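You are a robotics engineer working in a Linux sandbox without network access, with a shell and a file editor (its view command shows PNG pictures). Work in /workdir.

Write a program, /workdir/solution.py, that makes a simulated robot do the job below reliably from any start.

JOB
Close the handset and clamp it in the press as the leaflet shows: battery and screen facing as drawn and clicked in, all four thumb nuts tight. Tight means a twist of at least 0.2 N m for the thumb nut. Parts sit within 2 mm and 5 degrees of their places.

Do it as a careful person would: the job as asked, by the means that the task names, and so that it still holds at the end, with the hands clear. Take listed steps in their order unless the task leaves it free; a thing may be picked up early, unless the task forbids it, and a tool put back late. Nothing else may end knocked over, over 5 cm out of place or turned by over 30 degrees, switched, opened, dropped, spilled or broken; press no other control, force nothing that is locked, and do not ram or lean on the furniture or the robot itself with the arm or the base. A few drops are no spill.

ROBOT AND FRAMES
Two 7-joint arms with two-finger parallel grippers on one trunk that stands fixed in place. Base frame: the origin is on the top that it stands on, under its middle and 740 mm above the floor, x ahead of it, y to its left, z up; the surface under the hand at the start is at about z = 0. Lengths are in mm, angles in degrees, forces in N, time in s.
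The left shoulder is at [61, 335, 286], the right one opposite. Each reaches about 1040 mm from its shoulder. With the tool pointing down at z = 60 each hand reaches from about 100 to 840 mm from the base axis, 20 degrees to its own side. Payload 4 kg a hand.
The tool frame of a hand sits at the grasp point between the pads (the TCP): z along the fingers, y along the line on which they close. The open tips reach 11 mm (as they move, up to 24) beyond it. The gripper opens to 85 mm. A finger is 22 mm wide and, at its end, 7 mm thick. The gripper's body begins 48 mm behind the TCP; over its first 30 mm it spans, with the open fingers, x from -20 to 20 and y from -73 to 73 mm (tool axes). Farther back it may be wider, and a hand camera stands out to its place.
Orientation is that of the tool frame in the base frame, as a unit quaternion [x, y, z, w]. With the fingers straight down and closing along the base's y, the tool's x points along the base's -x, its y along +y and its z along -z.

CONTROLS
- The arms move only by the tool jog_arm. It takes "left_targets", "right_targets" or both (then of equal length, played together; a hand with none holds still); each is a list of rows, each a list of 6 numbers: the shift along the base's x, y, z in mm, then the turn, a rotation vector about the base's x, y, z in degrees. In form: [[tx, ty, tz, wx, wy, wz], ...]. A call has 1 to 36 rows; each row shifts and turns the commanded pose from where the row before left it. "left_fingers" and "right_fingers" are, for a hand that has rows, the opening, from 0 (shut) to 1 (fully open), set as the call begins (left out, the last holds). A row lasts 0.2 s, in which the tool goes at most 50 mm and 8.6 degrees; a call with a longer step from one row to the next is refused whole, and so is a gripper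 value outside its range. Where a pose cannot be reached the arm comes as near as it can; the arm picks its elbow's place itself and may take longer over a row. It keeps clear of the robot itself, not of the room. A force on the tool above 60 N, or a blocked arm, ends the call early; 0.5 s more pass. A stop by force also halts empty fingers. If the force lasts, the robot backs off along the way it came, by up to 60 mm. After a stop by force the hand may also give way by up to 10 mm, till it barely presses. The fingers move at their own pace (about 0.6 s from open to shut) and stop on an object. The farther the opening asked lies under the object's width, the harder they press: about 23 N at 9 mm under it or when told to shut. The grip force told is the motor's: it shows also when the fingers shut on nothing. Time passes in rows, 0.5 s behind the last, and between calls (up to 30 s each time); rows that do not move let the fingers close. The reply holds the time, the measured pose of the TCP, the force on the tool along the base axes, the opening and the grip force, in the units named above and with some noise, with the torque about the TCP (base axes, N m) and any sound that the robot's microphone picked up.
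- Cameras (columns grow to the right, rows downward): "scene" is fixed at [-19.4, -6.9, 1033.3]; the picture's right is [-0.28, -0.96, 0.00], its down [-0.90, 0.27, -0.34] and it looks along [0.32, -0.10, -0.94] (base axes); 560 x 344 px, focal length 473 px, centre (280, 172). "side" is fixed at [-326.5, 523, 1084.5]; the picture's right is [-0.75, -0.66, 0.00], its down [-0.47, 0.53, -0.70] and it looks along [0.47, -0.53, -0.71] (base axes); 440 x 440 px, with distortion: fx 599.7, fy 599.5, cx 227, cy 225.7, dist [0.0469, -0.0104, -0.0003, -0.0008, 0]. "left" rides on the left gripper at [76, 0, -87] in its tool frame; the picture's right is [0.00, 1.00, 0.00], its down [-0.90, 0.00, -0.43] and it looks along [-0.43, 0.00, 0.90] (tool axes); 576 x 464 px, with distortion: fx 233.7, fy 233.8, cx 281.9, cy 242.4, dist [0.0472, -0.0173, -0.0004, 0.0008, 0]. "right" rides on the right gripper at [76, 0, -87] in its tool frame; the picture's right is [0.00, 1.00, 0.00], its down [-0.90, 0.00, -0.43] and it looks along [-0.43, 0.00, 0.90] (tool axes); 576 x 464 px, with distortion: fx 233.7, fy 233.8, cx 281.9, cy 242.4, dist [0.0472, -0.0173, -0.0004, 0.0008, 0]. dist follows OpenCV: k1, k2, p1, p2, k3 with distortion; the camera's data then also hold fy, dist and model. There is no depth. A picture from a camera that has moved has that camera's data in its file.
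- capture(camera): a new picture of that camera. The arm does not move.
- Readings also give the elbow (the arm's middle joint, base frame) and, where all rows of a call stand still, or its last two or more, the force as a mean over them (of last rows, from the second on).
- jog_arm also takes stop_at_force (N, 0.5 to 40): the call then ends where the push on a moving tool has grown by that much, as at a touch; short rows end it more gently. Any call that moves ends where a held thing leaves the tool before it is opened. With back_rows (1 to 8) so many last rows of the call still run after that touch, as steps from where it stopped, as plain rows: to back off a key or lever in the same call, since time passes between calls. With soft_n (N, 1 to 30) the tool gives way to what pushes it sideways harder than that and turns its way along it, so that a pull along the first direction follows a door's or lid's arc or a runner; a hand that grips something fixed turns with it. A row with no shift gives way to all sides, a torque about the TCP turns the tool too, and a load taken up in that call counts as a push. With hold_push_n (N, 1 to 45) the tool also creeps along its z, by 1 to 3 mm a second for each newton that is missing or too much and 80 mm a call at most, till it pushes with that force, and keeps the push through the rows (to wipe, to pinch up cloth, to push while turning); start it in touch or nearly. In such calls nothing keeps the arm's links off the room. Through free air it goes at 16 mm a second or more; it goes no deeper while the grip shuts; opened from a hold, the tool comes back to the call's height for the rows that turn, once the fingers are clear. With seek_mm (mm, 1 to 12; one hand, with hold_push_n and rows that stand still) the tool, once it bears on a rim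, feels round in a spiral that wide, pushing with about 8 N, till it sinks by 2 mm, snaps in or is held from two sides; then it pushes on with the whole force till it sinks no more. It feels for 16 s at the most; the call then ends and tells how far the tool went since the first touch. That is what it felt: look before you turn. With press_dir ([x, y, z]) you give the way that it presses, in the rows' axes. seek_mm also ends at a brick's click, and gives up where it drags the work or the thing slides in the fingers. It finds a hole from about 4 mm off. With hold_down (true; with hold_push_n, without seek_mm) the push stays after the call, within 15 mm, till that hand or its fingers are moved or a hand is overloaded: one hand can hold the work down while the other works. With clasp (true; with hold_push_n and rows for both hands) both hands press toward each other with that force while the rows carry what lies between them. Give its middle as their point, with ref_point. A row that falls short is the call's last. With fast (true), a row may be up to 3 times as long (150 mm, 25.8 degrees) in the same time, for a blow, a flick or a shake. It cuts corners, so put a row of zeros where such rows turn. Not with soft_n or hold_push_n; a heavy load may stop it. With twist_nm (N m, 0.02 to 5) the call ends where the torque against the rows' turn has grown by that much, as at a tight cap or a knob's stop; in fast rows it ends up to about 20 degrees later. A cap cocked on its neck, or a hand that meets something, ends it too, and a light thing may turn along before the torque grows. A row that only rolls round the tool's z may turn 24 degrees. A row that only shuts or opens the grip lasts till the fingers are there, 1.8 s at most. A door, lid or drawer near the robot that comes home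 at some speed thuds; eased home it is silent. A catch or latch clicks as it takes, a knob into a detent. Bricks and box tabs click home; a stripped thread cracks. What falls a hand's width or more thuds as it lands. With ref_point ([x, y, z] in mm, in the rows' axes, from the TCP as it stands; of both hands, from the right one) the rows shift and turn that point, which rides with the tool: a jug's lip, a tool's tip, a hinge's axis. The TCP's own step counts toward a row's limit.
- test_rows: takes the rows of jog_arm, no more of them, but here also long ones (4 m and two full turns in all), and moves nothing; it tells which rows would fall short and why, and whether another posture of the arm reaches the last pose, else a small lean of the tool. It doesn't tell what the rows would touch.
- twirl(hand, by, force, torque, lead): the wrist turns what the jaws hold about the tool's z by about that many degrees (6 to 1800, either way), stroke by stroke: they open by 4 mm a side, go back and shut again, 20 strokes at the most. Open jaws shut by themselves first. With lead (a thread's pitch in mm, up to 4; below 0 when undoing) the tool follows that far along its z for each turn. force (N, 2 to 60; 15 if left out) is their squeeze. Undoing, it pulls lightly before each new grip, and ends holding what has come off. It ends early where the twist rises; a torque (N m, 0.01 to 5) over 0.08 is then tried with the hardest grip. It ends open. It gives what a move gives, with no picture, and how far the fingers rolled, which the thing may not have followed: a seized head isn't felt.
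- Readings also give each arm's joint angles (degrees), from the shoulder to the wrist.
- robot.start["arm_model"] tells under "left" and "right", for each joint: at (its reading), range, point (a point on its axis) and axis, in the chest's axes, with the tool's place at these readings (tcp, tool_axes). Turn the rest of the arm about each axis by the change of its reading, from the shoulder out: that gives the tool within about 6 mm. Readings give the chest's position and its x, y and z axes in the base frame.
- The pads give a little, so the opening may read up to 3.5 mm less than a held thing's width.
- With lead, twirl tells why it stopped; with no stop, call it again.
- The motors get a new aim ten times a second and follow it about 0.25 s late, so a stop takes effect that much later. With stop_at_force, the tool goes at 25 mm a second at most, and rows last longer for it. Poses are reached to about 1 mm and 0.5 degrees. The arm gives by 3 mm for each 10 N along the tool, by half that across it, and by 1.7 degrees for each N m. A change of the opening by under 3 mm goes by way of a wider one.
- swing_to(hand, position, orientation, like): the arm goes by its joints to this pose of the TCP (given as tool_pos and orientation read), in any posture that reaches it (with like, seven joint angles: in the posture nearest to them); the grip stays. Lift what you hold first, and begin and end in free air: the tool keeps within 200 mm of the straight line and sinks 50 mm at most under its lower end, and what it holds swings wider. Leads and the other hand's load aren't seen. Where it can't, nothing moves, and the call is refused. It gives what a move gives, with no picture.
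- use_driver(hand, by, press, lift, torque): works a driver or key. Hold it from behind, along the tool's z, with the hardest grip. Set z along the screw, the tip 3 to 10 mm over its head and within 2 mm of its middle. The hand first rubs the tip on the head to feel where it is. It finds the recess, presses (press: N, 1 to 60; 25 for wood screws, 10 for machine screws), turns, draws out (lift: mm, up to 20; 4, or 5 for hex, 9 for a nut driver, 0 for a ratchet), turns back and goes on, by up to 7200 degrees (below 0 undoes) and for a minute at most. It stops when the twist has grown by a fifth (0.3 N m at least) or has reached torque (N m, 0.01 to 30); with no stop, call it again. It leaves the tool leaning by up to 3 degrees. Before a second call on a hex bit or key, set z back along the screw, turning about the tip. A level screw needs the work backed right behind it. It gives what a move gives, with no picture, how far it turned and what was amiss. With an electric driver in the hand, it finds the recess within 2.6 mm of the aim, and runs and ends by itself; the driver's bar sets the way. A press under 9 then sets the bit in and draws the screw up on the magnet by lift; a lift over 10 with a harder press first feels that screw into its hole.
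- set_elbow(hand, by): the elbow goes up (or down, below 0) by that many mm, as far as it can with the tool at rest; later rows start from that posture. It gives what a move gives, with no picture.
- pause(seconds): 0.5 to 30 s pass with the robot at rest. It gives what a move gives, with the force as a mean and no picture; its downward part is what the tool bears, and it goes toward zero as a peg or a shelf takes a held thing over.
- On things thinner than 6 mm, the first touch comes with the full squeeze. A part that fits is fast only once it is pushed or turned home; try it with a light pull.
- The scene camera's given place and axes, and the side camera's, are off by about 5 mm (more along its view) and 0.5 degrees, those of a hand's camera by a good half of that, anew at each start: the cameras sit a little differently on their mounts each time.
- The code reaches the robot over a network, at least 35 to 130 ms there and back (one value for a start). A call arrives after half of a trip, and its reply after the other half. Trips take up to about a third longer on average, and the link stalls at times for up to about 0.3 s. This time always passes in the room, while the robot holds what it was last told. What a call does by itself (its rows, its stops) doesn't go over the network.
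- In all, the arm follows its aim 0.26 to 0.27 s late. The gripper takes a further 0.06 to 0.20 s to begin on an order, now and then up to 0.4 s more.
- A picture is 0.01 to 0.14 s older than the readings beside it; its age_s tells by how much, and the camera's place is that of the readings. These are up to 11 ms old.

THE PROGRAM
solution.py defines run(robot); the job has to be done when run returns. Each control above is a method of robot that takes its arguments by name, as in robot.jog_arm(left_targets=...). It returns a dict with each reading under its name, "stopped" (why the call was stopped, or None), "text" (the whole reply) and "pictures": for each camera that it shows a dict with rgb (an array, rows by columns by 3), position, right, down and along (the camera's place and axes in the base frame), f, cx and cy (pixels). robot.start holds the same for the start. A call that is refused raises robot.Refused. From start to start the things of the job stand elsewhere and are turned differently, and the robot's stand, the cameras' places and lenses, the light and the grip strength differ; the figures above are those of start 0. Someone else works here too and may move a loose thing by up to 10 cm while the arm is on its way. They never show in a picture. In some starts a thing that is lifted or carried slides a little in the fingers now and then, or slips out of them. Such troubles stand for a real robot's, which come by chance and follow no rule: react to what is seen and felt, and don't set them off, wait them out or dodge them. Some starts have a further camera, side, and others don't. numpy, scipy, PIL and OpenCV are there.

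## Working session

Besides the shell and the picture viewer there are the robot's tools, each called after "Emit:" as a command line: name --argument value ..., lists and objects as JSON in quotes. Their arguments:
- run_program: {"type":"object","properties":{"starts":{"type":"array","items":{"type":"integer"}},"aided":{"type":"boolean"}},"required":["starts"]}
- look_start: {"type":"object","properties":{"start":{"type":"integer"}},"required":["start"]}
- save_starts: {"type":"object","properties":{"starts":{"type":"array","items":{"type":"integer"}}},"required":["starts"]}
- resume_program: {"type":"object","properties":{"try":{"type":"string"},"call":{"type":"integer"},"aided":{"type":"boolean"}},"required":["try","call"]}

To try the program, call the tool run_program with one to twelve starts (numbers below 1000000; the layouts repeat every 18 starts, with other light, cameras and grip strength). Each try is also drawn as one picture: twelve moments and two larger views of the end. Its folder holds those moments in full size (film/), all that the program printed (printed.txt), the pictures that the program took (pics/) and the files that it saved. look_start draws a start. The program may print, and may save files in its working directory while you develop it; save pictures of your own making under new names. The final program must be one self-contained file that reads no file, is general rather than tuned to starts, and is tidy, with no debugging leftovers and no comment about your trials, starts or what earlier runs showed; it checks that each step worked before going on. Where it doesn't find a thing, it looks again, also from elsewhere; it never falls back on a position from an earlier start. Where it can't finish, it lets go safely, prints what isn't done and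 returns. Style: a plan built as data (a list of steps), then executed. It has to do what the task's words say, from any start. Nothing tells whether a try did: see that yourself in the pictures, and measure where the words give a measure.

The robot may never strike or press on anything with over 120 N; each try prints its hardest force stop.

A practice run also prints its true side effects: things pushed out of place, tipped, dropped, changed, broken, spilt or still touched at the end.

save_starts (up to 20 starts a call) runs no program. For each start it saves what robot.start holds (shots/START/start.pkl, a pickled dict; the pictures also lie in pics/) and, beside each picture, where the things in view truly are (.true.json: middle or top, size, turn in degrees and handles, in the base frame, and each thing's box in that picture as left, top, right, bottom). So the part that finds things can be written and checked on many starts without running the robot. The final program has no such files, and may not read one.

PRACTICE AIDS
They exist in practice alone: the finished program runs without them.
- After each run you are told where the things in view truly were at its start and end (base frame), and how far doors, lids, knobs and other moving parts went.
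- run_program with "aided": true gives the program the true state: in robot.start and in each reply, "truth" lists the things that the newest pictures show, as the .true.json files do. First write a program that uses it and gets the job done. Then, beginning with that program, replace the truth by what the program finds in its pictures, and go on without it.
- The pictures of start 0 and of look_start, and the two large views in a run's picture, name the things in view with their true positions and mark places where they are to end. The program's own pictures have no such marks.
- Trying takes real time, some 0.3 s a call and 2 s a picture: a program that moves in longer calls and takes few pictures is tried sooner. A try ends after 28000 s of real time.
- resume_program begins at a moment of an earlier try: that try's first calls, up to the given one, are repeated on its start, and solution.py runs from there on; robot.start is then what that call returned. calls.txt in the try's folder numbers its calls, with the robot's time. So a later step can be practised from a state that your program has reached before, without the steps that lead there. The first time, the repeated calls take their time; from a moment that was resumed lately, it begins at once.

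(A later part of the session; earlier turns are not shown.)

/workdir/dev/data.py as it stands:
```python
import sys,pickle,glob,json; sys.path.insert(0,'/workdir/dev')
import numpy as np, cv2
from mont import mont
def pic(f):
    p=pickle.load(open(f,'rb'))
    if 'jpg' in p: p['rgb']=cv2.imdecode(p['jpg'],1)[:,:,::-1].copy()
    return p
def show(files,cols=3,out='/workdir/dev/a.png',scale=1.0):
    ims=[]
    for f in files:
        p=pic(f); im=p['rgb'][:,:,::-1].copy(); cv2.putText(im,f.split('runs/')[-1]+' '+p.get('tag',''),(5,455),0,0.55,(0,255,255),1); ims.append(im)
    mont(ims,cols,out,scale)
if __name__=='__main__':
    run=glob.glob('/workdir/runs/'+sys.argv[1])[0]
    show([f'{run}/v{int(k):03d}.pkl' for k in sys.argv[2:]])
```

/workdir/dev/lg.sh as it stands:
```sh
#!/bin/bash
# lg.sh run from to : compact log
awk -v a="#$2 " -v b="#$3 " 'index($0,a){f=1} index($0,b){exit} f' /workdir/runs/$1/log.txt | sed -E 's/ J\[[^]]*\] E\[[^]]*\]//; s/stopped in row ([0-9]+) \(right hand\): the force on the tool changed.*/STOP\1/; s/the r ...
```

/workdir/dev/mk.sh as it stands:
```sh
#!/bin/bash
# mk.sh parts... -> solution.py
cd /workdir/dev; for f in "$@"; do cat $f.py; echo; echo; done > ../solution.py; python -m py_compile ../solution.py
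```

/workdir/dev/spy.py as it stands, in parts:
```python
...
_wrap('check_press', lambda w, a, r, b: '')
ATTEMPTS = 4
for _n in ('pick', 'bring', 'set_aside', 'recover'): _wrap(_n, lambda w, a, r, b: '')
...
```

```bash
cd /workdir/dev; cat q3.py; echo; cat falls.py; cat ed.py; cat ds.py
```

```text
from falls import *
from multiprocessing import Pool
def load(run,k):
    w=worker(run,k); S=pickle.load(open(sorted(glob.glob(f'/workdir/runs/{run}/state*.pkl'))[1],'rb'))
    w.stands={SH[n]:p for n,p in S['loose'] if SH[n].flat}; w.spots=[p for p in w.spots if not p.shape.flat]; return w
def one(f):
    run,sh,c,tilt,yaw,ks,k0,at=f; sh=SH[sh.name]
    if len(ks)<11: return ''
    w=load(run,ks[0]); V=[rv(run,k) for k in ks[:11]]; w.loose=[]; w.held=None
    fn=f'cand/p_{run}_{k0}.pkl'
    if not os.path.exists(fn):
        F=find(sh,V,1,lambda p:norm(p[:2]-c[:2])<30,(0,5,14,w.deck,w.deck+GUIDE_TOP,w.stack),True); pickle.dump(F[0].pose if F else None,open(fn,'wb'))
    pose=pickle.load(open(fn,'rb'))
    if pose is None: return run+' MISSED'
    part=Part(sh,pose); w.loose=[part]; t=time.time(); G=list(grips(part)); t1=time.time()-t; o=next(w.ranked(G,coming),None); t2=time.time()-t
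    s='%s %s t%d: %d grips %.1f/%.1fs '%(run[2:3]+'/'+run[9:],sh.name[-7:],tilt,len(G),t1,t2)
    if not o: return s+'NONE'
    s+='cost %.0f span %.1f gap %.0f bite %.1f askew %.0f tilt %.0f roll %.0f'%(o.cost,sh.span(o.grip),o.gap,o.bite,sh.askew(o.grip),slope(o.tool),np.degrees(np.arcsin(o.tool[2,1])))
    w.loose=[]; w.held,w.grip=part,o.grip
    P=[x for seat in w.free_seats(sh) for x in itertools.islice(w.placements(sh,w.grip,[(0,seat)]),1)]
    return s+' | %d seats'%len(P)+''.join(' first: slope %.0f tool %.0f'%(slope(x.part.pose),slope(x.tool)) for x in P[:1])
if __name__=='__main__':
    F=[f for f in cached() if eval(sys.argv[1],dict(globals(),run=f[0],sh=f[1],tilt=f[3]))]
    for x in Pool(2).imap(one,F): x and print(x,flush=True)

import sys,re; sys.path.insert(0,'/workdir/dev')
from vw import *
def falls(pattern='0[34][09]_start*'):
    """(run, shape, true centre, tilt, yaw, indices of the survey's pictures, first picture, where the hand was)"""
    out=[]
    for d in sorted(glob.glob('/workdir/runs/'+pattern),key=lambda d:(d.split('_start')[0],int(d.split('start')[1]))):
        run=d.split('/')[-1]; txt=open(d+'/log.txt').read()
        for m in re.finditer('DROPPED',txt):
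            block=txt[m.end():]; name=block.split(' at')[0].strip(); block=block.split('\n===')[0]
            ks=[int(k) for k in re.findall(r'capture v(\d+) survey',block.split('@ survey')[0])]; k0=int(re.search(r'capture v(\d+)',block)[1])
            old=[t['centre'] for k in range(k0-1,max(k0-30,0),-1) for t in pic(f'{d}/v{k:03d}.pkl')['truth'] or [] if NAMES.get(t['name']) is SH[name]]
            p=pic(f'{d}/v{k0:03d}.pkl'); T=[t for k in [k0]+ks for t in pic(f'{d}/v{k:03d}.pkl')['truth'] if NAMES.get(t['name']) is SH[name]]
            if SH[name].bore: T=[t for t in T if min(norm(np.subtract(t['centre'],o)) for o in old)>3]
            if T: out.append((run,SH[name],np.array(T[0]['centre']),T[0].get('tilt',0),T[0]['yaw']+90,ks,k0,np.array(p['read']['right_tool_pos'])))
    return out
def cached():
    if not os.path.exists('falls.pkl'): pickle.dump([(f[0],f[1].name,*f[2:]) for f in falls()],open('falls.pkl','wb'))
    return [(f[0],SH[f[1]],*f[2:]) for f in pickle.load(open('falls.pkl','rb'))]
if __name__=='__main__':
    ims=[]
    for run,sh,c,tilt,yaw,ks,k0,at in cached():
        if run[:3]=='040' and ks and (tilt>5):
            print(run,sh.name,c,tilt,yaw,ks[:3],len(ks))
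            v=min((rv(run,k) for k in ks[:11]),key=lambda v:norm(v.camera[:3,3]-c)+500*(not v.shows(v.project(c))))
            im=cv2.resize(crop(v,c,100 if sh is PLATE else 45,4),(300,300),interpolation=cv2.INTER_AREA); cv2.putText(im,f'{run[9:]} t{tilt}',(5,20),0,.7,(0,255,255),2); ims.append(im)
    ims=(ims+[ims[0]*0]*20)[:20]; cv2.imwrite('a.png',np.vstack([np.hstack(ims[i:i+5]) for i in range(0,20,5)]))
def sub(f,a,b):
    s=open(f).read(); assert s.count(a)==1,(f,s.count(a),a); open(f,'w').write(s.replace(a,b))
def span(f,a,b,new):
    s=open(f).read(); i=s.index(a); j=s.index(b,i) if b else len(s); open(f,'w').write(s[:i]+new+s[j:])
import sys,pickle,glob,time,os; sys.path.insert(0,'/workdir/dev'); sys.path.insert(0,'/workdir')
import numpy as np, cv2
np.set_printoptions(precision=2, suppress=True, linewidth=220)
cv2.setNumThreads(1)
G={}
for f in ['a_core','b_parts','c_see','truth']:
    if os.path.exists(f'/workdir/dev/{f}.py'): exec(compile(open(f'/workdir/dev/{f}.py').read(),f'/workdir/dev/{f}.py','exec'),globals())
from data import pic
from mont import mont
RUNS={int(r.split('start')[1]):r for r in glob.glob('/workdir/runs/01[23]_start*')}
def tool_of(p):
    T=frame(p['read']['right_tool_pos']); T[:3,:3]=Rotation.from_quat(p['read']['right_orientation']).as_matrix(); return T
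def files(s): return sorted(glob.glob(RUNS[s]+'/v*.pkl'))
def truths(s): return true_parts(pickle.load(open(RUNS[s]+'/things.pkl','rb')))
def view(f,mount):
    p=pic(f); v=View(p,tool_of(p),p['read']['right_finger_gap'],mount); v.tag=p['tag']; v.truth=p['truth']; return v
def views(s,cal=True):
    m=Mount()
    if cal: m.error=pickle.load(open('/workdir/dev/cals.pkl','rb'))[s]
    return [view(f,m) for f in files(s)]
def draw(v,items,k=3,half=None,mask=True):
    im=cv2.resize(np.uint8(v.image[:,:,::-1]),None,fx=k,fy=k,interpolation=cv2.INTER_CUBIC)
    if mask:
        for c in cv2.findContours(v.free,cv2.RETR_LIST,cv2.CHAIN_APPROX_SIMPLE)[0]: cv2.polylines(im,[c*k+k//2],True,(255,0,255),1)
    for sh,pose in items:
        pts=edges(sh,apply(inverse(pose),v.camera[:3,3]))[0]
        for u in (v.project(apply(pose,pts))+.5)*k-.5: cv2.circle(im,tuple(np.int32(u*8)),9,(0,255,0),-1,cv2.LINE_AA,3)
    if half:
        c=np.clip((v.project(items[0][1][:3,3])*k).astype(int),half,np.array(im.shape[1::-1])-half); im=im[c[1]-half:c[1]+half,c[0]-half:c[0]+half].copy()
    return im
```

```bash
cd /workdir/dev; sed -i 's/^ATTEMPTS = 4$/ATTEMPTS = 6/' spy.py; ./mk.sh a_core b_parts c_see d_job dbg truth spy
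```

```text
(no output)
```

Emit:
run_program --starts '[54,55,56,57,58,59,60,61]' --aided true

```text
start 54: the program ran to its end; ended at 1592 s after 553 calls; force stops 0; side effects: none; picture: runs/041_start54/film.png
truly, at the start (base frame, mm): press base middle [345.0, -105.0, 25.0], turned -90.0 degrees; blue silicone pad middle [278.0, 20.0, 16.0], turned -87.0 degrees; red silicone pad middle [420.0, 118.0, 17.0], turned -87.0 degrees; open handset middle [425.0, 28.0, 17.0], turned -87.0 degrees; press plate middle [403.0, -300.0, 22.0], turned -99.0 degrees; stop sleeve middle [262.0, -195.0, 15.0], turned -117.0 degrees; stop sleeve middle [194.0, -283.0, 7.0], turned 82.0 degrees; stop sleeve middle [286.0, -304.0, 15.0], turned 47.0 degrees; stop sleeve middle [447.0, -417.0, 10.0], turned -161.0 degrees; long battery middle [342.0, 188.0, 16.0], turned -87.0 degrees; new screen middle [273.0, 110.0, 16.0], turned -87.0 degrees; thumb nut middle [225.0, -401.0, 13.0], turned 144.0 degrees; thumb nut middle [106.0, -137.0, 8.0], turned -44.0 degrees; thumb nut middle [169.0, -84.0, 8.0], turned 9.0 degrees; thumb nut middle [147.0, -311.0, 8.0], turned 63.0 degrees; leaflet middle [614.0, -105.0, 133.0], turned -90.0 degrees
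truly, at the end (base frame, mm): press base middle [345.0, -105.0, 25.0], turned -90.0 degrees; blue silicone pad middle [345.0, -105.0, 18.0], turned -90.0 degrees; red silicone pad middle [346.0, -105.0, 32.0], turned -90.0 degrees; open handset middle [346.0, -105.0, 23.0], turned -90.0 degrees; press plate middle [346.0, -104.0, 52.0], turned -90.0 degrees; stop sleeve middle [292.0, -153.0, 26.0], turned 109.0 degrees; stop sleeve middle [397.0, -154.0, 26.0], turned 169.0 degrees; stop sleeve middle [293.0, -57.0, 26.0], turned 123.0 degrees; stop sleeve middle [398.0, -58.0, 26.0], turned -67.0 degrees; long battery middle [342.0, -113.0, 24.0], turned -90.0 degrees; new screen middle [346.0, -105.0, 28.0], turned -90.0 degrees; thumb nut middle [294.0, -57.0, 51.0], turned 161.0 degrees; thumb nut middle [293.0, -153.0, 51.0], turned -104.0 degrees; thumb nut middle [398.0, -57.0, 51.0], turned -45.0 degrees; thumb nut middle [397.0, -153.0, 51.0], turned 138.0 degrees; grey cloth tray middle [350.0, -640.0, 15.0], turned -90.0 degrees
[553] The handset is closed and clamped.

start 55: the program ran to its end; ended at 1247 s after 474 calls; force stops 0; side effects: none; picture: runs/041_start55/film.png
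truly, at the start (base frame, mm): press base middle [295.0, -155.0, 25.0], turned -90.0 degrees; blue silicone pad middle [140.0, -23.0, 16.0], turned -89.0 degrees; red silicone pad middle [285.0, 70.0, 17.0], turned -89.0 degrees; open handset middle [287.0, -20.0, 17.0], turned -89.0 degrees; press plate middle [357.0, -336.0, 22.0], turned -109.0 degrees; stop sleeve middle [129.0, -162.0, 10.0], turned 15.0 degrees; stop sleeve middle [221.0, -403.0, 15.0], turned 93.0 degrees; stop sleeve middle [3.0, -433.0, 10.0], turned -37.0 degrees; stop sleeve middle [80.0, -445.0, 10.0], turned -30.0 degrees; long battery middle [210.0, 144.0, 16.0], turned -89.0 degrees; new screen middle [138.0, 67.0, 16.0], turned -89.0 degrees; thumb nut middle [196.0, -306.0, 13.0], turned 46.0 degrees; thumb nut middle [119.0, -200.0, 8.0], turned 176.0 degrees; thumb nut middle [417.0, -179.0, 8.0], turned -142.0 degrees; thumb nut middle [364.0, -465.0, 8.0], turned 108.0 degrees; leaflet middle [564.0, -155.0, 133.0], turned -90.0 degrees
truly, at the end (base frame, mm): press base middle [296.0, -157.0, 25.0], turned -89.0 degrees; blue silicone pad middle [296.0, -157.0, 18.0], turned -89.0 degrees; red silicone pad middle [296.0, -157.0, 32.0], turned -89.0 degrees; open handset middle [296.0, -156.0, 23.0], turned -89.0 degrees; press plate middle [295.0, -157.0, 52.0], turned -89.0 degrees; stop sleeve middle [244.0, -205.0, 26.0], turned -68.0 degrees; stop sleeve middle [347.0, -108.0, 26.0], turned -172.0 degrees; stop sleeve middle [349.0, -204.0, 26.0], turned 2.0 degrees; stop sleeve middle [243.0, -109.0, 26.0], turned 76.0 degrees; long battery middle [292.0, -165.0, 24.0], turned -89.0 degrees; new screen middle [296.0, -156.0, 28.0], turned -89.0 degrees; thumb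 nut middle [196.0, -306.0, 13.0], turned 46.0 degrees; thumb nut middle [119.0, -200.0, 8.0], turned 176.0 degrees; thumb nut middle [245.0, -206.0, 54.0], turned 170.0 degrees; thumb nut middle [347.0, -108.0, 51.0], turned -166.0 degrees; grey cloth tray middle [300.0, -690.0, 15.0], turned -90.0 degrees
[252] lay the clear plate on: the clear plate is not where it was seen
[383] screw on nut 2: the part slipped out of the fingers
[401] screw on nut 2: the part slipped out of the fingers
[416] screw on nut 2: the nut did not come tight on the plate
[431] screw on nut 2: the part slipped out of the fingers
[455] screw on nut 2: the part slipped out of the fingers
[467] screw on nut 2: the nut did not come tight on the plate
[474] Not done: screw on nut 2; screw on nut 3; screw on nut 4; tighten nut 1; tighten nut 2; tighten nut 3; tighten nut 4

start 56: the program ran to its end; ended at 2022 s after 791 calls; force stops 0; side effects: none; picture: runs/041_start56/film.png
truly, at the start (base frame, mm): press base middle [345.0, -105.0, 25.0], turned -90.0 degrees; blue silicone pad middle [280.0, 15.0, 16.0], turned -90.0 degrees; red silicone pad middle [427.0, 105.0, 17.0], turned -90.0 degrees; open handset middle [427.0, 15.0, 17.0], turned -90.0 degrees; press plate middle [423.0, -290.0, 22.0], turned -90.0 degrees; stop sleeve middle [465.0, -101.0, 10.0], turned -85.0 degrees; stop sleeve middle [345.0, -384.0, 15.0], turned -23.0 degrees; stop sleeve middle [188.0, -134.0, 10.0], turned 162.0 degrees; stop sleeve middle [231.0, -89.0, 10.0], turned 86.0 degrees; long battery middle [353.0, 180.0, 16.0], turned -90.0 degrees; new screen middle [280.0, 105.0, 16.0], turned -90.0 degrees; thumb nut middle [152.0, -236.0, 8.0], turned 83.0 degrees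; thumb nut middle [117.0, -103.0, 8.0], turned -161.0 degrees; thumb nut middle [185.0, -82.0, 8.0], turned 17.0 degrees; thumb nut middle [240.0, -293.0, 13.0], turned -108.0 degrees; parts board middle [353.0, -295.0, 3.0], turned -90.0 degrees
truly, at the end (base frame, mm): press base middle [345.0, -105.0, 25.0], turned -89.0 degrees; blue silicone pad middle [345.0, -106.0, 18.0], turned -89.0 degrees; red silicone pad middle [345.0, -105.0, 32.0], turned -89.0 degrees; open handset middle [345.0, -105.0, 23.0], turned -90.0 degrees; press plate middle [345.0, -106.0, 52.0], turned -89.0 degrees; stop sleeve middle [396.0, -57.0, 26.0], turned -24.0 degrees; stop sleeve middle [292.0, -154.0, 26.0], turned 79.0 degrees; stop sleeve middle [397.0, -154.0, 26.0], turned 13.0 degrees; stop sleeve middle [292.0, -57.0, 26.0], turned 130.0 degrees; long battery middle [341.0, -114.0, 24.0], turned -90.0 degrees; new screen middle [345.0, -105.0, 28.0], turned -89.0 degrees; thumb nut middle [397.0, -153.0, 51.0], turned 66.0 degrees; thumb nut middle [293.0, -154.0, 51.0], turned 124.0 degrees; thumb nut middle [396.0, -57.0, 51.0], turned -30.0 degrees; thumb nut middle [292.0, -58.0, 51.0], turned -93.0 degrees; grey cloth tray middle [350.0, -640.0, 15.0], turned -90.0 degrees
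[87] lay the open handset on the pad: the part slipped out of the fingers
[149] lay the open handset on the pad: the part slipped out of the fingers
[413] lay the clear plate on: the clear plate is not where it was seen
[472] lay the clear plate on: the clear plate did not go down into its place
[791] The handset is closed and clamped.

start 57: the program ran to its end; ended at 1504 s after 493 calls; force stops 0; side effects: none; picture: runs/041_start57/film.png
truly, at the start (base frame, mm): press base middle [345.0, -105.0, 25.0], turned -90.0 degrees; blue silicone pad middle [280.0, 15.0, 16.0], turned -90.0 degrees; red silicone pad middle [427.0, 105.0, 17.0], turned -90.0 degrees; open handset middle [427.0, 15.0, 17.0], turned -90.0 degrees; press plate middle [423.0, -290.0, 22.0], turned -90.0 degrees; stop sleeve middle [309.0, -389.0, 15.0], turned -144.0 degrees; stop sleeve middle [194.0, -69.0, 10.0], turned 126.0 degrees; stop sleeve middle [108.0, -162.0, 10.0], turned 37.0 degrees; stop sleeve middle [155.0, -233.0, 10.0], turned 50.0 degrees; long battery middle [353.0, 180.0, 16.0], turned -90.0 degrees; new screen middle [280.0, 105.0, 16.0], turned -90.0 degrees; thumb nut middle [136.0, -87.0, 8.0], turned 127.0 degrees; thumb nut middle [481.0, -135.0, 8.0], turned -51.0 degrees; thumb nut middle [265.0, -414.0, 10.0], turned 17.0 degrees; thumb nut middle [90.0, -207.0, 8.0], turned 116.0 degrees; leaflet middle [614.0, -105.0, 133.0], turned -90.0 degrees
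truly, at the end (base frame, mm): press base middle [345.0, -105.0, 25.0], turned -90.0 degrees; blue silicone pad middle [346.0, -105.0, 18.0], turned -90.0 degrees; red silicone pad middle [345.0, -105.0, 32.0], turned -90.0 degrees; open handset middle [345.0, -105.0, 23.0], turned -90.0 degrees; press plate middle [345.0, -106.0, 52.0], turned -90.0 degrees; stop sleeve middle [398.0, -57.0, 26.0], turned -31.0 degrees; stop sleeve middle [294.0, -154.0, 26.0], turned 157.0 degrees; stop sleeve middle [293.0, -58.0, 26.0], turned 52.0 degrees; stop sleeve middle [397.0, -154.0, 26.0], turned -69.0 degrees; long battery middle [342.0, -114.0, 24.0], turned -90.0 degrees; new screen middle [345.0, -105.0, 28.0], turned -90.0 degrees; thumb nut middle [397.0, -57.0, 51.0], turned 68.0 degrees; thumb nut middle [293.0, -153.0, 51.0], turned -73.0 degrees; thumb nut middle [293.0, -57.0, 51.0], turned 124.0 degrees; thumb nut middle [397.0, -153.0, 51.0], turned 72.0 degrees; grey cloth tray middle [350.0, -640.0, 15.0], turned -90.0 degrees
[493] The handset is closed and clamped.

start 58: the program ran to its end; ended at 1793 s after 809 calls; force stops 0; side effects: none; picture: runs/041_start58/film.png
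truly, at the start (base frame, mm): press base middle [345.0, -105.0, 25.0], turned -90.0 degrees; blue silicone pad middle [239.0, 31.0, 16.0], turned -89.0 degrees; red silicone pad middle [384.0, 123.0, 17.0], turned -89.0 degrees; open handset middle [386.0, 33.0, 17.0], turned -89.0 degrees; press plate middle [423.0, -290.0, 22.0], turned -90.0 degrees; stop sleeve middle [187.0, -47.0, 10.0], turned -109.0 degrees; stop sleeve middle [217.0, -87.0, 10.0], turned -148.0 degrees; stop sleeve middle [184.0, -322.0, 10.0], turned 92.0 degrees; stop sleeve middle [114.0, -391.0, 10.0], turned -77.0 degrees; long battery middle [309.0, 197.0, 16.0], turned -89.0 degrees; new screen middle [237.0, 121.0, 16.0], turned -89.0 degrees; thumb nut middle [304.0, -343.0, 13.0], turned -162.0 degrees; thumb nut middle [101.0, -176.0, 8.0], turned -21.0 degrees; thumb nut middle [296.0, -284.0, 13.0], turned -9.0 degrees; thumb nut middle [110.0, -115.0, 8.0], turned -92.0 degrees; parts board middle [311.0, 104.0, 7.0], turned -89.0 degrees
truly, at the end (base frame, mm): press base middle [353.0, -110.0, 25.0], turned -88.0 degrees; blue silicone pad middle [353.0, -110.0, 18.0], turned -88.0 degrees; red silicone pad middle [353.0, -110.0, 32.0], turned -88.0 degrees; open handset middle [353.0, -110.0, 23.0], turned -88.0 degrees; press plate middle [353.0, -110.0, 52.0], turned -88.0 degrees; stop sleeve middle [302.0, -159.0, 26.0], turned -68.0 degrees; stop sleeve middle [403.0, -60.0, 26.0], turned -109.0 degrees; stop sleeve middle [300.0, -63.0, 26.0], turned 139.0 degrees; stop sleeve middle [406.0, -157.0, 26.0], turned 62.0 degrees; long battery middle [349.0, -118.0, 24.0], turned -88.0 degrees; new screen middle [353.0, -110.0, 28.0], turned -89.0 degrees;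 thumb nut middle [404.0, -60.0, 51.0], turned -108.0 degrees; thumb nut middle [381.0, -128.0, 51.0], turned 13.0 degrees; thumb nut middle [303.0, -159.0, 51.0], turned 7.0 degrees; thumb nut middle [300.0, -63.0, 51.0], turned -172.0 degrees; grey cloth tray middle [350.0, -640.0, 15.0], turned -90.0 degrees
[390] screw on nut 3: the thumb nut is not where it was seen
[526] screw on nut 4: the nut did not take the thread
[539] screw on nut 4: the nut did not take the thread
[619] screw on nut 4: the nut did not take the thread
[629] screw on nut 4: the nut did not take the thread
[723] screw on nut 4: the nut did not come tight on the plate
[773] screw on nut 4: the nut did not come tight on the plate
[809] Not done: screw on nut 4; tighten nut 1; tighten nut 2; tighten nut 3; tighten nut 4

start 59: the program ran to its end; ended at 1580 s after 497 calls; force stops 0; side effects: none; picture: runs/041_start59/film.png
truly, at the start (base frame, mm): press base middle [295.0, -55.0, 25.0], turned -90.0 degrees; blue silicone pad middle [226.0, 69.0, 16.0], turned -88.0 degrees; red silicone pad middle [371.0, 163.0, 17.0], turned -88.0 degrees; open handset middle [373.0, 73.0, 17.0], turned -88.0 degrees; press plate middle [373.0, -240.0, 22.0], turned -90.0 degrees; stop sleeve middle [98.0, -16.0, 10.0], turned -14.0 degrees; stop sleeve middle [408.0, -86.0, 10.0], turned -61.0 degrees; stop sleeve middle [161.0, -13.0, 10.0], turned -117.0 degrees; stop sleeve middle [195.0, -273.0, 15.0], turned 61.0 degrees; long battery middle [295.0, 236.0, 16.0], turned -88.0 degrees; new screen middle [224.0, 159.0, 16.0], turned -88.0 degrees; thumb nut middle [21.0, -216.0, 8.0], turned -57.0 degrees; thumb nut middle [109.0, -119.0, 8.0], turned 86.0 degrees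; thumb nut middle [109.0, -239.0, 8.0], turned -14.0 degrees; thumb nut middle [252.0, -253.0, 13.0], turned 84.0 degrees; leaflet middle [564.0, -55.0, 133.0], turned -90.0 degrees
truly, at the end (base frame, mm): press base middle [294.0, -57.0, 25.0], turned -91.0 degrees; blue silicone pad middle [294.0, -57.0, 18.0], turned -91.0 degrees; red silicone pad middle [294.0, -56.0, 32.0], turned -91.0 degrees; open handset middle [294.0, -56.0, 23.0], turned -91.0 degrees; press plate middle [294.0, -56.0, 52.0], turned -90.0 degrees; stop sleeve middle [243.0, -8.0, 26.0], turned 141.0 degrees; stop sleeve middle [347.0, -9.0, 26.0], turned -2.0 degrees; stop sleeve middle [241.0, -104.0, 26.0], turned -104.0 degrees; stop sleeve middle [346.0, -106.0, 26.0], turned -40.0 degrees; long battery middle [290.0, -65.0, 24.0], turned -91.0 degrees; new screen middle [294.0, -56.0, 28.0], turned -91.0 degrees; thumb nut middle [242.0, -8.0, 51.0], turned -177.0 degrees; thumb nut middle [346.0, -9.0, 51.0], turned 41.0 degrees; thumb nut middle [345.0, -105.0, 51.0], turned -19.0 degrees; thumb nut middle [241.0, -104.0, 51.0], turned 93.0 degrees; grey cloth tray middle [300.0, -590.0, 15.0], turned -90.0 degrees
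[497] The handset is closed and clamped.

start 60: the program ran to its end; ended at 1709 s after 588 calls; force stops 0; side effects: none; picture: runs/041_start60/film.png
truly, at the start (base frame, mm): press base middle [295.0, -105.0, 25.0], turned -90.0 degrees; blue silicone pad middle [230.0, 15.0, 16.0], turned -90.0 degrees; red silicone pad middle [377.0, 105.0, 17.0], turned -90.0 degrees; open handset middle [377.0, 15.0, 17.0], turned -90.0 degrees; press plate middle [373.0, -290.0, 22.0], turned -90.0 degrees; stop sleeve middle [50.0, -52.0, 10.0], turned 142.0 degrees; stop sleeve middle [412.0, -373.0, 15.0], turned -28.0 degrees; stop sleeve middle [159.0, -103.0, 10.0], turned 167.0 degrees; stop sleeve middle [327.0, -387.0, 15.0], turned -56.0 degrees; long battery middle [303.0, 180.0, 16.0], turned -90.0 degrees; new screen middle [230.0, 105.0, 16.0], turned -90.0 degrees; thumb nut middle [109.0, -201.0, 8.0], turned -159.0 degrees; thumb nut middle [83.0, -132.0, 8.0], turned -138.0 degrees; thumb nut middle [193.0, -237.0, 13.0], turned -34.0 degrees; thumb nut middle [118.0, -48.0, 8.0], turned 135.0 degrees; leaflet middle [567.0, -108.0, 133.0], turned -90.0 degrees
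truly, at the end (base frame, mm): press base middle [295.0, -105.0, 25.0], turned -90.0 degrees; blue silicone pad middle [295.0, -105.0, 18.0], turned -90.0 degrees; red silicone pad middle [295.0, -105.0, 32.0], turned -90.0 degrees; open handset middle [295.0, -105.0, 23.0], turned -90.0 degrees; press plate middle [294.0, -106.0, 52.0], turned -90.0 degrees; stop sleeve middle [347.0, -153.0, 26.0], turned 96.0 degrees; stop sleeve middle [242.0, -153.0, 26.0], turned -160.0 degrees; stop sleeve middle [347.0, -57.0, 26.0], turned 53.0 degrees; long battery middle [291.0, -113.0, 24.0], turned -90.0 degrees; new screen middle [295.0, -105.0, 28.0], turned -90.0 degrees; thumb nut middle [347.0, -153.0, 51.0], turned 157.0 degrees; thumb nut middle [243.0, -153.0, 51.0], turned 171.0 degrees; thumb nut middle [243.0, -57.0, 51.0], turned -50.0 degrees; thumb nut middle [347.0, -57.0, 51.0], turned 117.0 degrees; grey cloth tray middle [300.0, -640.0, 15.0], turned -90.0 degrees; clamped phone middle [275.0, 470.0, 19.0], turned -90.0 degrees
[262] lay the clear plate on: the clear plate is not where it was seen
[331] lay the clear plate on: the clear plate is not seen in its place
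[588] The handset is closed and clamped.

start 61: the program ran to its end; ended at 1558 s after 520 calls; force stops 0; side effects: none; picture: runs/041_start61/film.png
truly, at the start (base frame, mm): press base middle [345.0, -405.0, 25.0], turned -90.0 degrees; blue silicone pad middle [266.0, -275.0, 16.0], turned -89.0 degrees; red silicone pad middle [412.0, -183.0, 17.0], turned -89.0 degrees; open handset middle [413.0, -273.0, 17.0], turned -89.0 degrees; press plate middle [423.0, -590.0, 22.0], turned -90.0 degrees; stop sleeve middle [464.0, -383.0, 10.0], turned 91.0 degrees; stop sleeve middle [148.0, -615.0, 10.0], turned 27.0 degrees; stop sleeve middle [178.0, -344.0, 10.0], turned -5.0 degrees; stop sleeve middle [392.0, -683.0, 15.0], turned 116.0 degrees; long battery middle [337.0, -109.0, 16.0], turned -89.0 degrees; new screen middle [265.0, -185.0, 16.0], turned -89.0 degrees; thumb nut middle [86.0, -688.0, 8.0], turned -174.0 degrees; thumb nut middle [222.0, -673.0, 13.0], turned 114.0 degrees; thumb nut middle [293.0, -560.0, 13.0], turned 93.0 degrees; thumb nut middle [177.0, -459.0, 8.0], turned 25.0 degrees; leaflet middle [574.0, 170.0, 133.0], turned -90.0 degrees
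truly, at the end (base frame, mm): press base middle [345.0, -404.0, 25.0], turned -89.0 degrees; blue silicone pad middle [345.0, -405.0, 18.0], turned -89.0 degrees; red silicone pad middle [345.0, -404.0, 32.0], turned -89.0 degrees; open handset middle [345.0, -404.0, 23.0], turned -89.0 degrees; press plate middle [345.0, -405.0, 52.0], turned -90.0 degrees; stop sleeve middle [294.0, -452.0, 26.0], turned 23.0 degrees; stop sleeve middle [292.0, -356.0, 26.0], turned -9.0 degrees; stop sleeve middle [397.0, -452.0, 26.0], turned -83.0 degrees; stop sleeve middle [396.0, -355.0, 26.0], turned -112.0 degrees; long battery middle [341.0, -413.0, 24.0], turned -89.0 degrees; new screen middle [345.0, -404.0, 28.0], turned -89.0 degrees; thumb nut middle [292.0, -357.0, 51.0], turned -109.0 degrees; thumb nut middle [293.0, -453.0, 51.0], turned 102.0 degrees; thumb nut middle [396.0, -356.0, 51.0], turned 131.0 degrees; thumb nut middle [397.0, -452.0, 51.0], turned 25.0 degrees; parts board middle [353.0, -595.0, 3.0], turned -90.0 degrees
[520] The handset is closed and clamped.
```

```bash
cd /workdir/runs; ls -d 041*; for s in 55 56 58 60; do echo "##### $s"; grep "===\|SETBACK\|PRINT" 041_start$s/log.txt | cut -c1-130 | tail -32; done
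```

```text
041_start54
041_start55
041_start56
041_start57
041_start58
041_start59
041_start60
041_start61
##### 55
=== find the press and the parts  (call 0, t 0)
=== lay the blue pad on the base  (call 50, t 72)
=== lay the open handset on the pad  (call 72, t 126)
=== click the battery in  (call 91, t 146)
=== click the screen in  (call 122, t 185)
=== lay the red pad on the screen  (call 152, t 222)
=== put sleeve 1 on its stud  (call 171, t 242)
=== put sleeve 2 on its stud  (call 189, t 297)
=== put sleeve 3 on its stud  (call 208, t 337)
=== put sleeve 4 on its stud  (call 231, t 378)
=== lay the clear plate on  (call 249, t 412)
SETBACK in confirm the clear plate is not where it was seen
SETBACK in pick the clear plate is not where it was seen
SETBACK in bring the clear plate is not where it was seen
PRINT lay the clear plate on: the clear plate is not where it was seen
=== screw on nut 1  (call 325, t 525)
=== screw on nut 2  (call 357, t 746)
PRINT screw on nut 2: the part slipped out of the fingers
PRINT screw on nut 2: the part slipped out of the fingers
PRINT screw on nut 2: the nut did not come tight on the plate
PRINT screw on nut 2: the part slipped out of the fingers
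PRINT screw on nut 2: the part slipped out of the fingers
PRINT screw on nut 2: the nut did not come tight on the plate
PRINT Not done: screw on nut 2; screw on nut 3; screw on nut 4; tighten nut 1; tighten nut 2; tighten nut 3; tighten nut 4
##### 56
=== find the press and the parts  (call 0, t 0)
=== lay the blue pad on the base  (call 52, t 69)
=== lay the open handset on the pad  (call 78, t 143)
SETBACK in pick the part slipped out of the fingers
SETBACK in bring the part slipped out of the fingers
PRINT lay the open handset on the pad: the part slipped out of the fingers
SETBACK in bring the part slipped out of the fingers
PRINT lay the open handset on the pad: the part slipped out of the fingers
=== click the battery in  (call 233, t 401)
=== click the screen in  (call 262, t 442)
=== lay the red pad on the screen  (call 298, t 491)
=== put sleeve 1 on its stud  (call 317, t 510)
=== put sleeve 2 on its stud  (call 346, t 551)
=== put sleeve 3 on its stud  (call 366, t 584)
=== put sleeve 4 on its stud  (call 387, t 613)
=== lay the clear plate on  (call 410, t 649)
SETBACK in confirm the clear plate is not where it was seen
SETBACK in pick the clear plate is not where it was seen
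SETBACK in bring the clear plate is not where it was seen
PRINT lay the clear plate on: the clear plate is not where it was seen
PRINT lay the clear plate on: the clear plate did not go down into its place
=== screw on nut 1  (call 564, t 905)
=== screw on nut 2  (call 600, t 1130)
=== screw on nut 3  (call 639, t 1367)
=== screw on nut 4  (call 691, t 1641)
=== tighten nut 1  (call 753, t 1920)
=== tighten nut 2  (call 764, t 1948)
=== tighten nut 3  (call 775, t 1974)
=== tighten nut 4  (call 782, t 1996)
PRINT The handset is closed and clamped.
##### 58
=== find the press and the parts  (call 0, t 0)
=== lay the blue pad on the base  (call 54, t 72)
=== lay the open handset on the pad  (call 79, t 130)
=== click the battery in  (call 107, t 163)
=== click the screen in  (call 142, t 204)
=== lay the red pad on the screen  (call 180, t 248)
=== put sleeve 1 on its stud  (call 199, t 268)
=== put sleeve 2 on its stud  (call 221, t 292)
=== put sleeve 3 on its stud  (call 243, t 317)
=== put sleeve 4 on its stud  (call 266, t 359)
=== lay the clear plate on  (call 289, t 398)
=== screw on nut 1  (call 313, t 426)
=== screw on nut 2  (call 351, t 660)
=== screw on nut 3  (call 387, t 877)
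SETBACK in confirm the thumb nut is not where it was seen
SETBACK in pick the thumb nut is not where it was seen
SETBACK in bring the thumb nut is not where it was seen
PRINT screw on nut 3: the thumb nut is not where it was seen
=== screw on nut 4  (call 485, t 1217)
PRINT screw on nut 4: the nut did not take the thread
PRINT screw on nut 4: the nut did not take the thread
PRINT screw on nut 4: the nut did not take the thread
PRINT screw on nut 4: the nut did not take the thread
PRINT screw on nut 4: the nut did not come tight on the plate
SETBACK in find_press the press is not to be seen
SETBACK in check_press the press is not to be seen
SETBACK in recover the press is not to be seen
PRINT screw on nut 4: the nut did not come tight on the plate
SETBACK in find_press the press is not to be seen
SETBACK in check_press the press is not to be seen
SETBACK in recover the press is not to be seen
PRINT Not done: screw on nut 4; tighten nut 1; tighten nut 2; tighten nut 3; tighten nut 4
##### 60
=== find the press and the parts  (call 0, t 0)
=== lay the blue pad on the base  (call 54, t 74)
=== lay the open handset on the pad  (call 78, t 129)
=== click the battery in  (call 96, t 148)
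=== click the screen in  (call 129, t 189)
=== lay the red pad on the screen  (call 158, t 224)
=== put sleeve 1 on its stud  (call 179, t 247)
=== put sleeve 2 on its stud  (call 203, t 283)
=== put sleeve 3 on its stud  (call 224, t 313)
=== put sleeve 4 on its stud  (call 241, t 346)
=== lay the clear plate on  (call 259, t 381)
SETBACK in confirm the clear plate is not where it was seen
SETBACK in pick the clear plate is not where it was seen
SETBACK in bring the clear plate is not where it was seen
PRINT lay the clear plate on: the clear plate is not where it was seen
PRINT lay the clear plate on: the clear plate is not seen in its place
=== screw on nut 1  (call 345, t 516)
=== screw on nut 2  (call 400, t 778)
=== screw on nut 3  (call 447, t 1048)
=== screw on nut 4  (call 504, t 1334)
=== tighten nut 1  (call 558, t 1609)
=== tighten nut 2  (call 569, t 1637)
=== tighten nut 3  (call 574, t 1658)
=== tighten nut 4  (call 580, t 1683)
PRINT The handset is closed and clamped.
```

```bash
cd /workdir/dev; ./lg.sh 041_start55 357 432 230
```

```text
  #357 j2 t746/827 [346.5, -105.2, 119.8] h-9.1 tilt0.9 gap36.2 F[1 0 0] 
=== screw on nut 2  (call 357, t 746)
  #358 j5 fing=44 t761/846 [419.0, -178.5, 75.8] h30.0 tilt2.5 gap43.1 F[-1  0  0] 
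  #360 capture v064 confirm thumb nut
@ confirm thumb nut at [ 416.1 -178.7    7.5] slope 0.0 err [-0.9  0.3  0. ] yaw 0.0 ttilt 0
  #361 j1 t764/848 [416.7, -177.4, 52.8] h30.0 tilt2.5 gap43.1 F[0 0 1] 
  #362 j5 stop=6 t765/849 [417.3, -178.3, 27.8] h30.0 tilt2.4 gap43.1 F[0 0 0] 
  #363 j1 fing=20 t766/850 [417.2, -178.1, 27.7] h30.0 tilt2.3 gap25.9 F[1 0 0] 
  #364 j2 t768/851 [417.3, -178.0, 74.8] h29.9 tilt2.4 gap25.9 F[0 0 0] 
  #365 j5 t770/853 [244.1, -203.1, 120.8] h30.3 tilt2.6 gap25.9 F[0 0 0] 
  #367 capture v065 gauge thumb nut
@ gauge thumb nut change [-0.9 -0.1 -0.1 -0.   0.1  0. ] at [ 242.2 -204.2  100.4] slope 0.0 err [-0.8 -0.2 -0.1] yaw 0.0 ttilt 1
  #368 j1 t772/856 [244.4, -201.6, 80.1] h29.8 tilt2.6 gap25.9 F[ 0  0 -1] 
  #369 j4 stop=4 t773/857 [244.9, -201.8, 76.5] h29.8 tilt2.6 gap23.7 F[-1  0  0] STOP3
@ lower short 1.8
  #370 j3 hold=5 seek=4 pres=[0, 0, -1] t778/863 [245.1, -201.9, 76.1] h29.9 tilt2.7 gap23.7 F[0 2 0] went: [0.2, -0.1, -0.4] | stopped in row 3 (right hand): it sank and bears again, or is held from two sides; the commanded pose 
  #371 j6 hold=3 t781/867 [244.6, -203.6, 75.4] h-60.2 tilt2.8 gap24.4 F[ 1 -6  0] 
  #372 j8 stop=4 t782/868 [244.5, -203.6, 75.4] h-60.3 tilt2.7 gap24.4 F[ 0 -4  0] STOP2
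  #373 j1 fing=34 t783/869 [244.6, -201.4, 75.1] h-60.3 tilt2.8 gap33.7 F[0 0 0] 
  #374 j2 t784/870 [246.8, -201.0, 123.4] h-60.3 tilt2.8 gap33.7 F[ 0 -1  0] 
  #375 j12 fing=36 t793/880 [251.2, -198.0, 124.2] h30.4 tilt0.3 gap36.2 F[0 0 0] 
  #376 j1 t794/880 [249.8, -198.4, 101.7] h29.8 tilt0.2 gap36.2 F[ 0 -1  0] 
  #377 j5 stop=6 t795/881 [250.3, -198.5, 77.2] h29.8 tilt0.3 gap35.5 F[0 0 0] 
  #378 twirl by=1080 lead=1.0 torq=0.08 t866/925 [239.8, -209.7, 76.5] h-117.4 tilt0.8 gap36.0 F[0 0 0] fingers rolled: 149.0 | strokes: 7
  #379 twirl by=1080 lead=1.0 torq=0.08 t868/927 [239.7, -209.7, 76.5] h-117.4 tilt0.7 gap23.7 F[0 0 0] fingers rolled: 0.0 | strokes: 0 | stopped: the wrist has no room to roll
  #380 twirl by=1080 lead=1.0 torq=0.08 t869/928 [239.7, -209.7, 76.5] h-117.4 tilt0.8 gap23.7 F[0 1 0] fingers rolled: 0.0 | strokes: 0 | stopped: the wrist has no room to roll
  #381 twirl by=1080 lead=1.0 torq=0.08 t870/929 [239.7, -209.7, 76.5] h-117.4 tilt0.8 gap23.7 F[0 1 1] fingers rolled: 0.0 | strokes: 0 | stopped: the wrist has no room to roll
  #382 twirl by=1080 lead=1.0 torq=0.08 t870/929 [239.7, -209.7, 76.5] h-117.4 tilt0.8 gap23.7 F[0 0 0] fingers rolled: 0.0 | strokes: 0 | stopped: the wrist has no room to roll
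  #383 j2 t872/931 [239.1, -208.6, 117.1] h-117.5 tilt0.5 gap0.1 F[-1  0  0] stopped in row 2 (right hand): the held thing left the tool; the commanded pose is now the measured one
PRINT screw on nut 2: the part slipped out of the fingers
  #385 j1 fing=10 t874/932 [239.1, -208.6, 117.2] h-117.5 tilt0.5 gap10.1 F[ 0  0 -1] 
  #386 j10 stop=10 t877/933 [239.5, -208.7, 166.4] h-117.5 tilt0.4 gap10.1 F[0 0 0] 
  #388 capture v066 check_press 
  #389 j19 fing=85 t883/937 [256.6, -176.4, 190.3] h30.1 tilt0.3 gap85.1 F[1 0 0] 
  #391 capture v067 check_press 
@ check_press 
@ recover 
  #392 j2 fing=36 t891/948 [251.1, -198.9, 125.2] h30.4 tilt0.3 gap35.4 F[0 1 1] 
  #393 j1 t892/949 [250.4, -197.7, 101.7] h29.9 tilt0.1 gap35.4 F[0 0 0] 
  #394 j6 stop=6 t894/949 [249.8, -197.7, 75.3] h30.0 tilt0.0 gap35.4 F[ 0  0 -1] 
  #395 j1 t895/950 [250.1, -198.9, 76.7] h29.9 tilt0.1 gap35.4 F[0 0 0] 
  #396 twirl by=1080 lead=1.0 torq=0.08 t955/990 [239.3, -210.9, 76.4] h-119.9 tilt1.0 gap35.9 F[0 0 0] fingers rolled: 151.0 | strokes: 6
  #397 twirl by=1080 lead=1.0 torq=0.08 t956/992 [239.3, -210.8, 76.5] h-119.9 tilt1.1 gap23.8 F[0 1 0] fingers rolled: 0.0 | strokes: 0 | stopped: the wrist has no room to roll
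  #398 twirl by=1080 lead=1.0 torq=0.08 t957/992 [239.3, -210.8, 76.5] h-119.9 tilt1.1 gap23.8 F[0 0 0] fingers rolled: 0.0 | strokes: 0 | stopped: the wrist has no room to roll
  #399 twirl by=1080 lead=1.0 torq=0.08 t958/993 [239.3, -210.8, 76.5] h-119.9 tilt1.1 gap23.8 F[ 1  0 -1] fingers rolled: 0.0 | strokes: 0 | stopped: the wrist has no room to roll
  #400 twirl by=1080 lead=1.0 torq=0.08 t959/994 [239.3, -210.8, 76.5] h-119.9 tilt1.1 gap23.8 F[0 0 0] fingers rolled: 0.0 | strokes: 0 | stopped: the wrist has no room to roll
  #401 j2 t960/996 [239.0, -209.1, 117.5] h-119.9 tilt0.7 gap0.0 F[ 0 -1  0] stopped in row 2 (right hand): the held thing left the tool; the commanded pose is now the measured one
PRINT screw on nut 2: the part slipped out of the fingers
  #403 j1 fing=10 t963/997 [239.1, -209.1, 117.7] h-119.9 tilt0.7 gap10.0 F[0 0 0] 
  #404 j10 stop=10 t966/998 [238.9, -209.5, 166.3] h-119.9 tilt0.6 gap10.0 F[0 0 0] 
  #406 capture v068 check_press 
  #407 j19 fing=85 t971/1001 [256.5, -177.1, 191.1] h30.1 tilt0.3 gap85.4 F[-1  0  0] 
  #409 capture v069 check_press 
@ check_press 
@ recover 
  #410 j2 fing=36 t979/1019 [249.9, -198.5, 123.6] h29.9 tilt0.1 gap35.6 F[1 0 0] 
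  #411 set_e by=300 t980/1019 [249.6, -198.4, 123.8] h30.0 tilt0.2 gap35.6 F[0 0 0] 
  #412 j1 t981/1019 [250.1, -198.1, 100.9] h30.0 tilt0.4 gap35.6 F[0 0 0] 
  #413 j5 stop=6 t982/1020 [250.5, -199.4, 75.6] h30.0 tilt0.2 gap35.6 F[ 0 -1  0] 
  #414 j1 t983/1021 [250.5, -198.0, 76.0] h30.0 tilt0.2 gap35.6 F[-1  0  1] 
  #415 twirl by=1080 lead=1.0 torq=0.08 t995/1030 [254.5, -201.2, 76.2] h13.6 tilt0.5 gap37.0 F[0 0 0] fingers rolled: 9.0 | strokes: 2 | stopped: the twist at the wrist rose to the torque asked for
  #416 j2 t996/1031 [254.3, -201.2, 124.0] h13.6 tilt0.5 gap37.0 F[0 0 1] 
PRINT screw on nut 2: the nut did not come tight on the plate
  #418 j1 fing=47 t999/1032 [254.2, -201.2, 123.7] h13.6 tilt0.5 gap47.4 F[1 0 0] 
  #419 j10 stop=10 t1002/1033 [253.8, -200.9, 172.4] h13.6 tilt0.5 gap47.4 F[-1  0  0] 
  #421 capture v070 check_press 
@ check_press 
@ recover 
  #422 j3 fing=36 t1010/1047 [250.8, -198.6, 123.5] h29.7 tilt0.2 gap35.3 F[ 0  0 -1] 
  #423 set_e by=300 t1011/1047 [250.7, -198.4, 123.7] h29.7 tilt0.1 gap35.3 F[0 1 0] 
  #424 j1 t1012/1048 [250.1, -198.3, 100.8] h30.3 tilt0.2 gap35.3 F[-1  0  0] 
  #425 j5 stop=6 t1013/1048 [250.1, -198.1, 76.5] h30.3 tilt0.2 gap35.3 F[-1  1  0] 
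  #426 twirl by=1080 lead=1.0 torq=0.08 t1096/1098 [244.0, -203.9, 76.3] h-154.8 tilt0.5 gap39.3 F[1 0 0] fingers rolled: 246.0 | strokes: 6
  #427 twirl by=1080 lead=1.0 torq=0.08 t1097/1099 [244.0, -204.0, 76.3] h-154.8 tilt0.5 gap24.0 F[-1  0  0] fingers rolled: 0.0 | strokes: 0 | stopped: the wrist has no room to roll
  #428 twirl by=1080 lead=1.0 torq=0.08 t1098/1101 [244.0, -204.0, 76.3] h-154.8 tilt0.5 gap24.0 F[0 0 1] fingers rolled: 0.0 | strokes: 0 | stopped: the wrist has no room to roll
  #429 twirl by=1080 lead=1.0 torq=0.08 t1099/1102 [244.0, -204.0, 76.3] h-154.8 tilt0.5 gap24.0 F[0 0 0] fingers rolled: 0.0 | strokes: 0 | stopped: the wrist has no room to roll
  #430 twirl by=1080 lead=1.0 torq=0.08 t1100/1103 [244.0, -204.0, 76.3] h-154.8 tilt0.5 gap24.0 F[0 0 0] fingers rolled: 0.0 | strokes: 0 | stopped: the wrist has no room to roll
  #431 j2 t1102/1104 [244.3, -204.0, 108.4] h-154.9 tilt0.6 gap0.0 F[-1  0  0] stopped in row 2 (right hand): the held thing left the tool; the commanded pose is now the measured one
PRINT screw on nut 2: the part slipped out of the fingers
```

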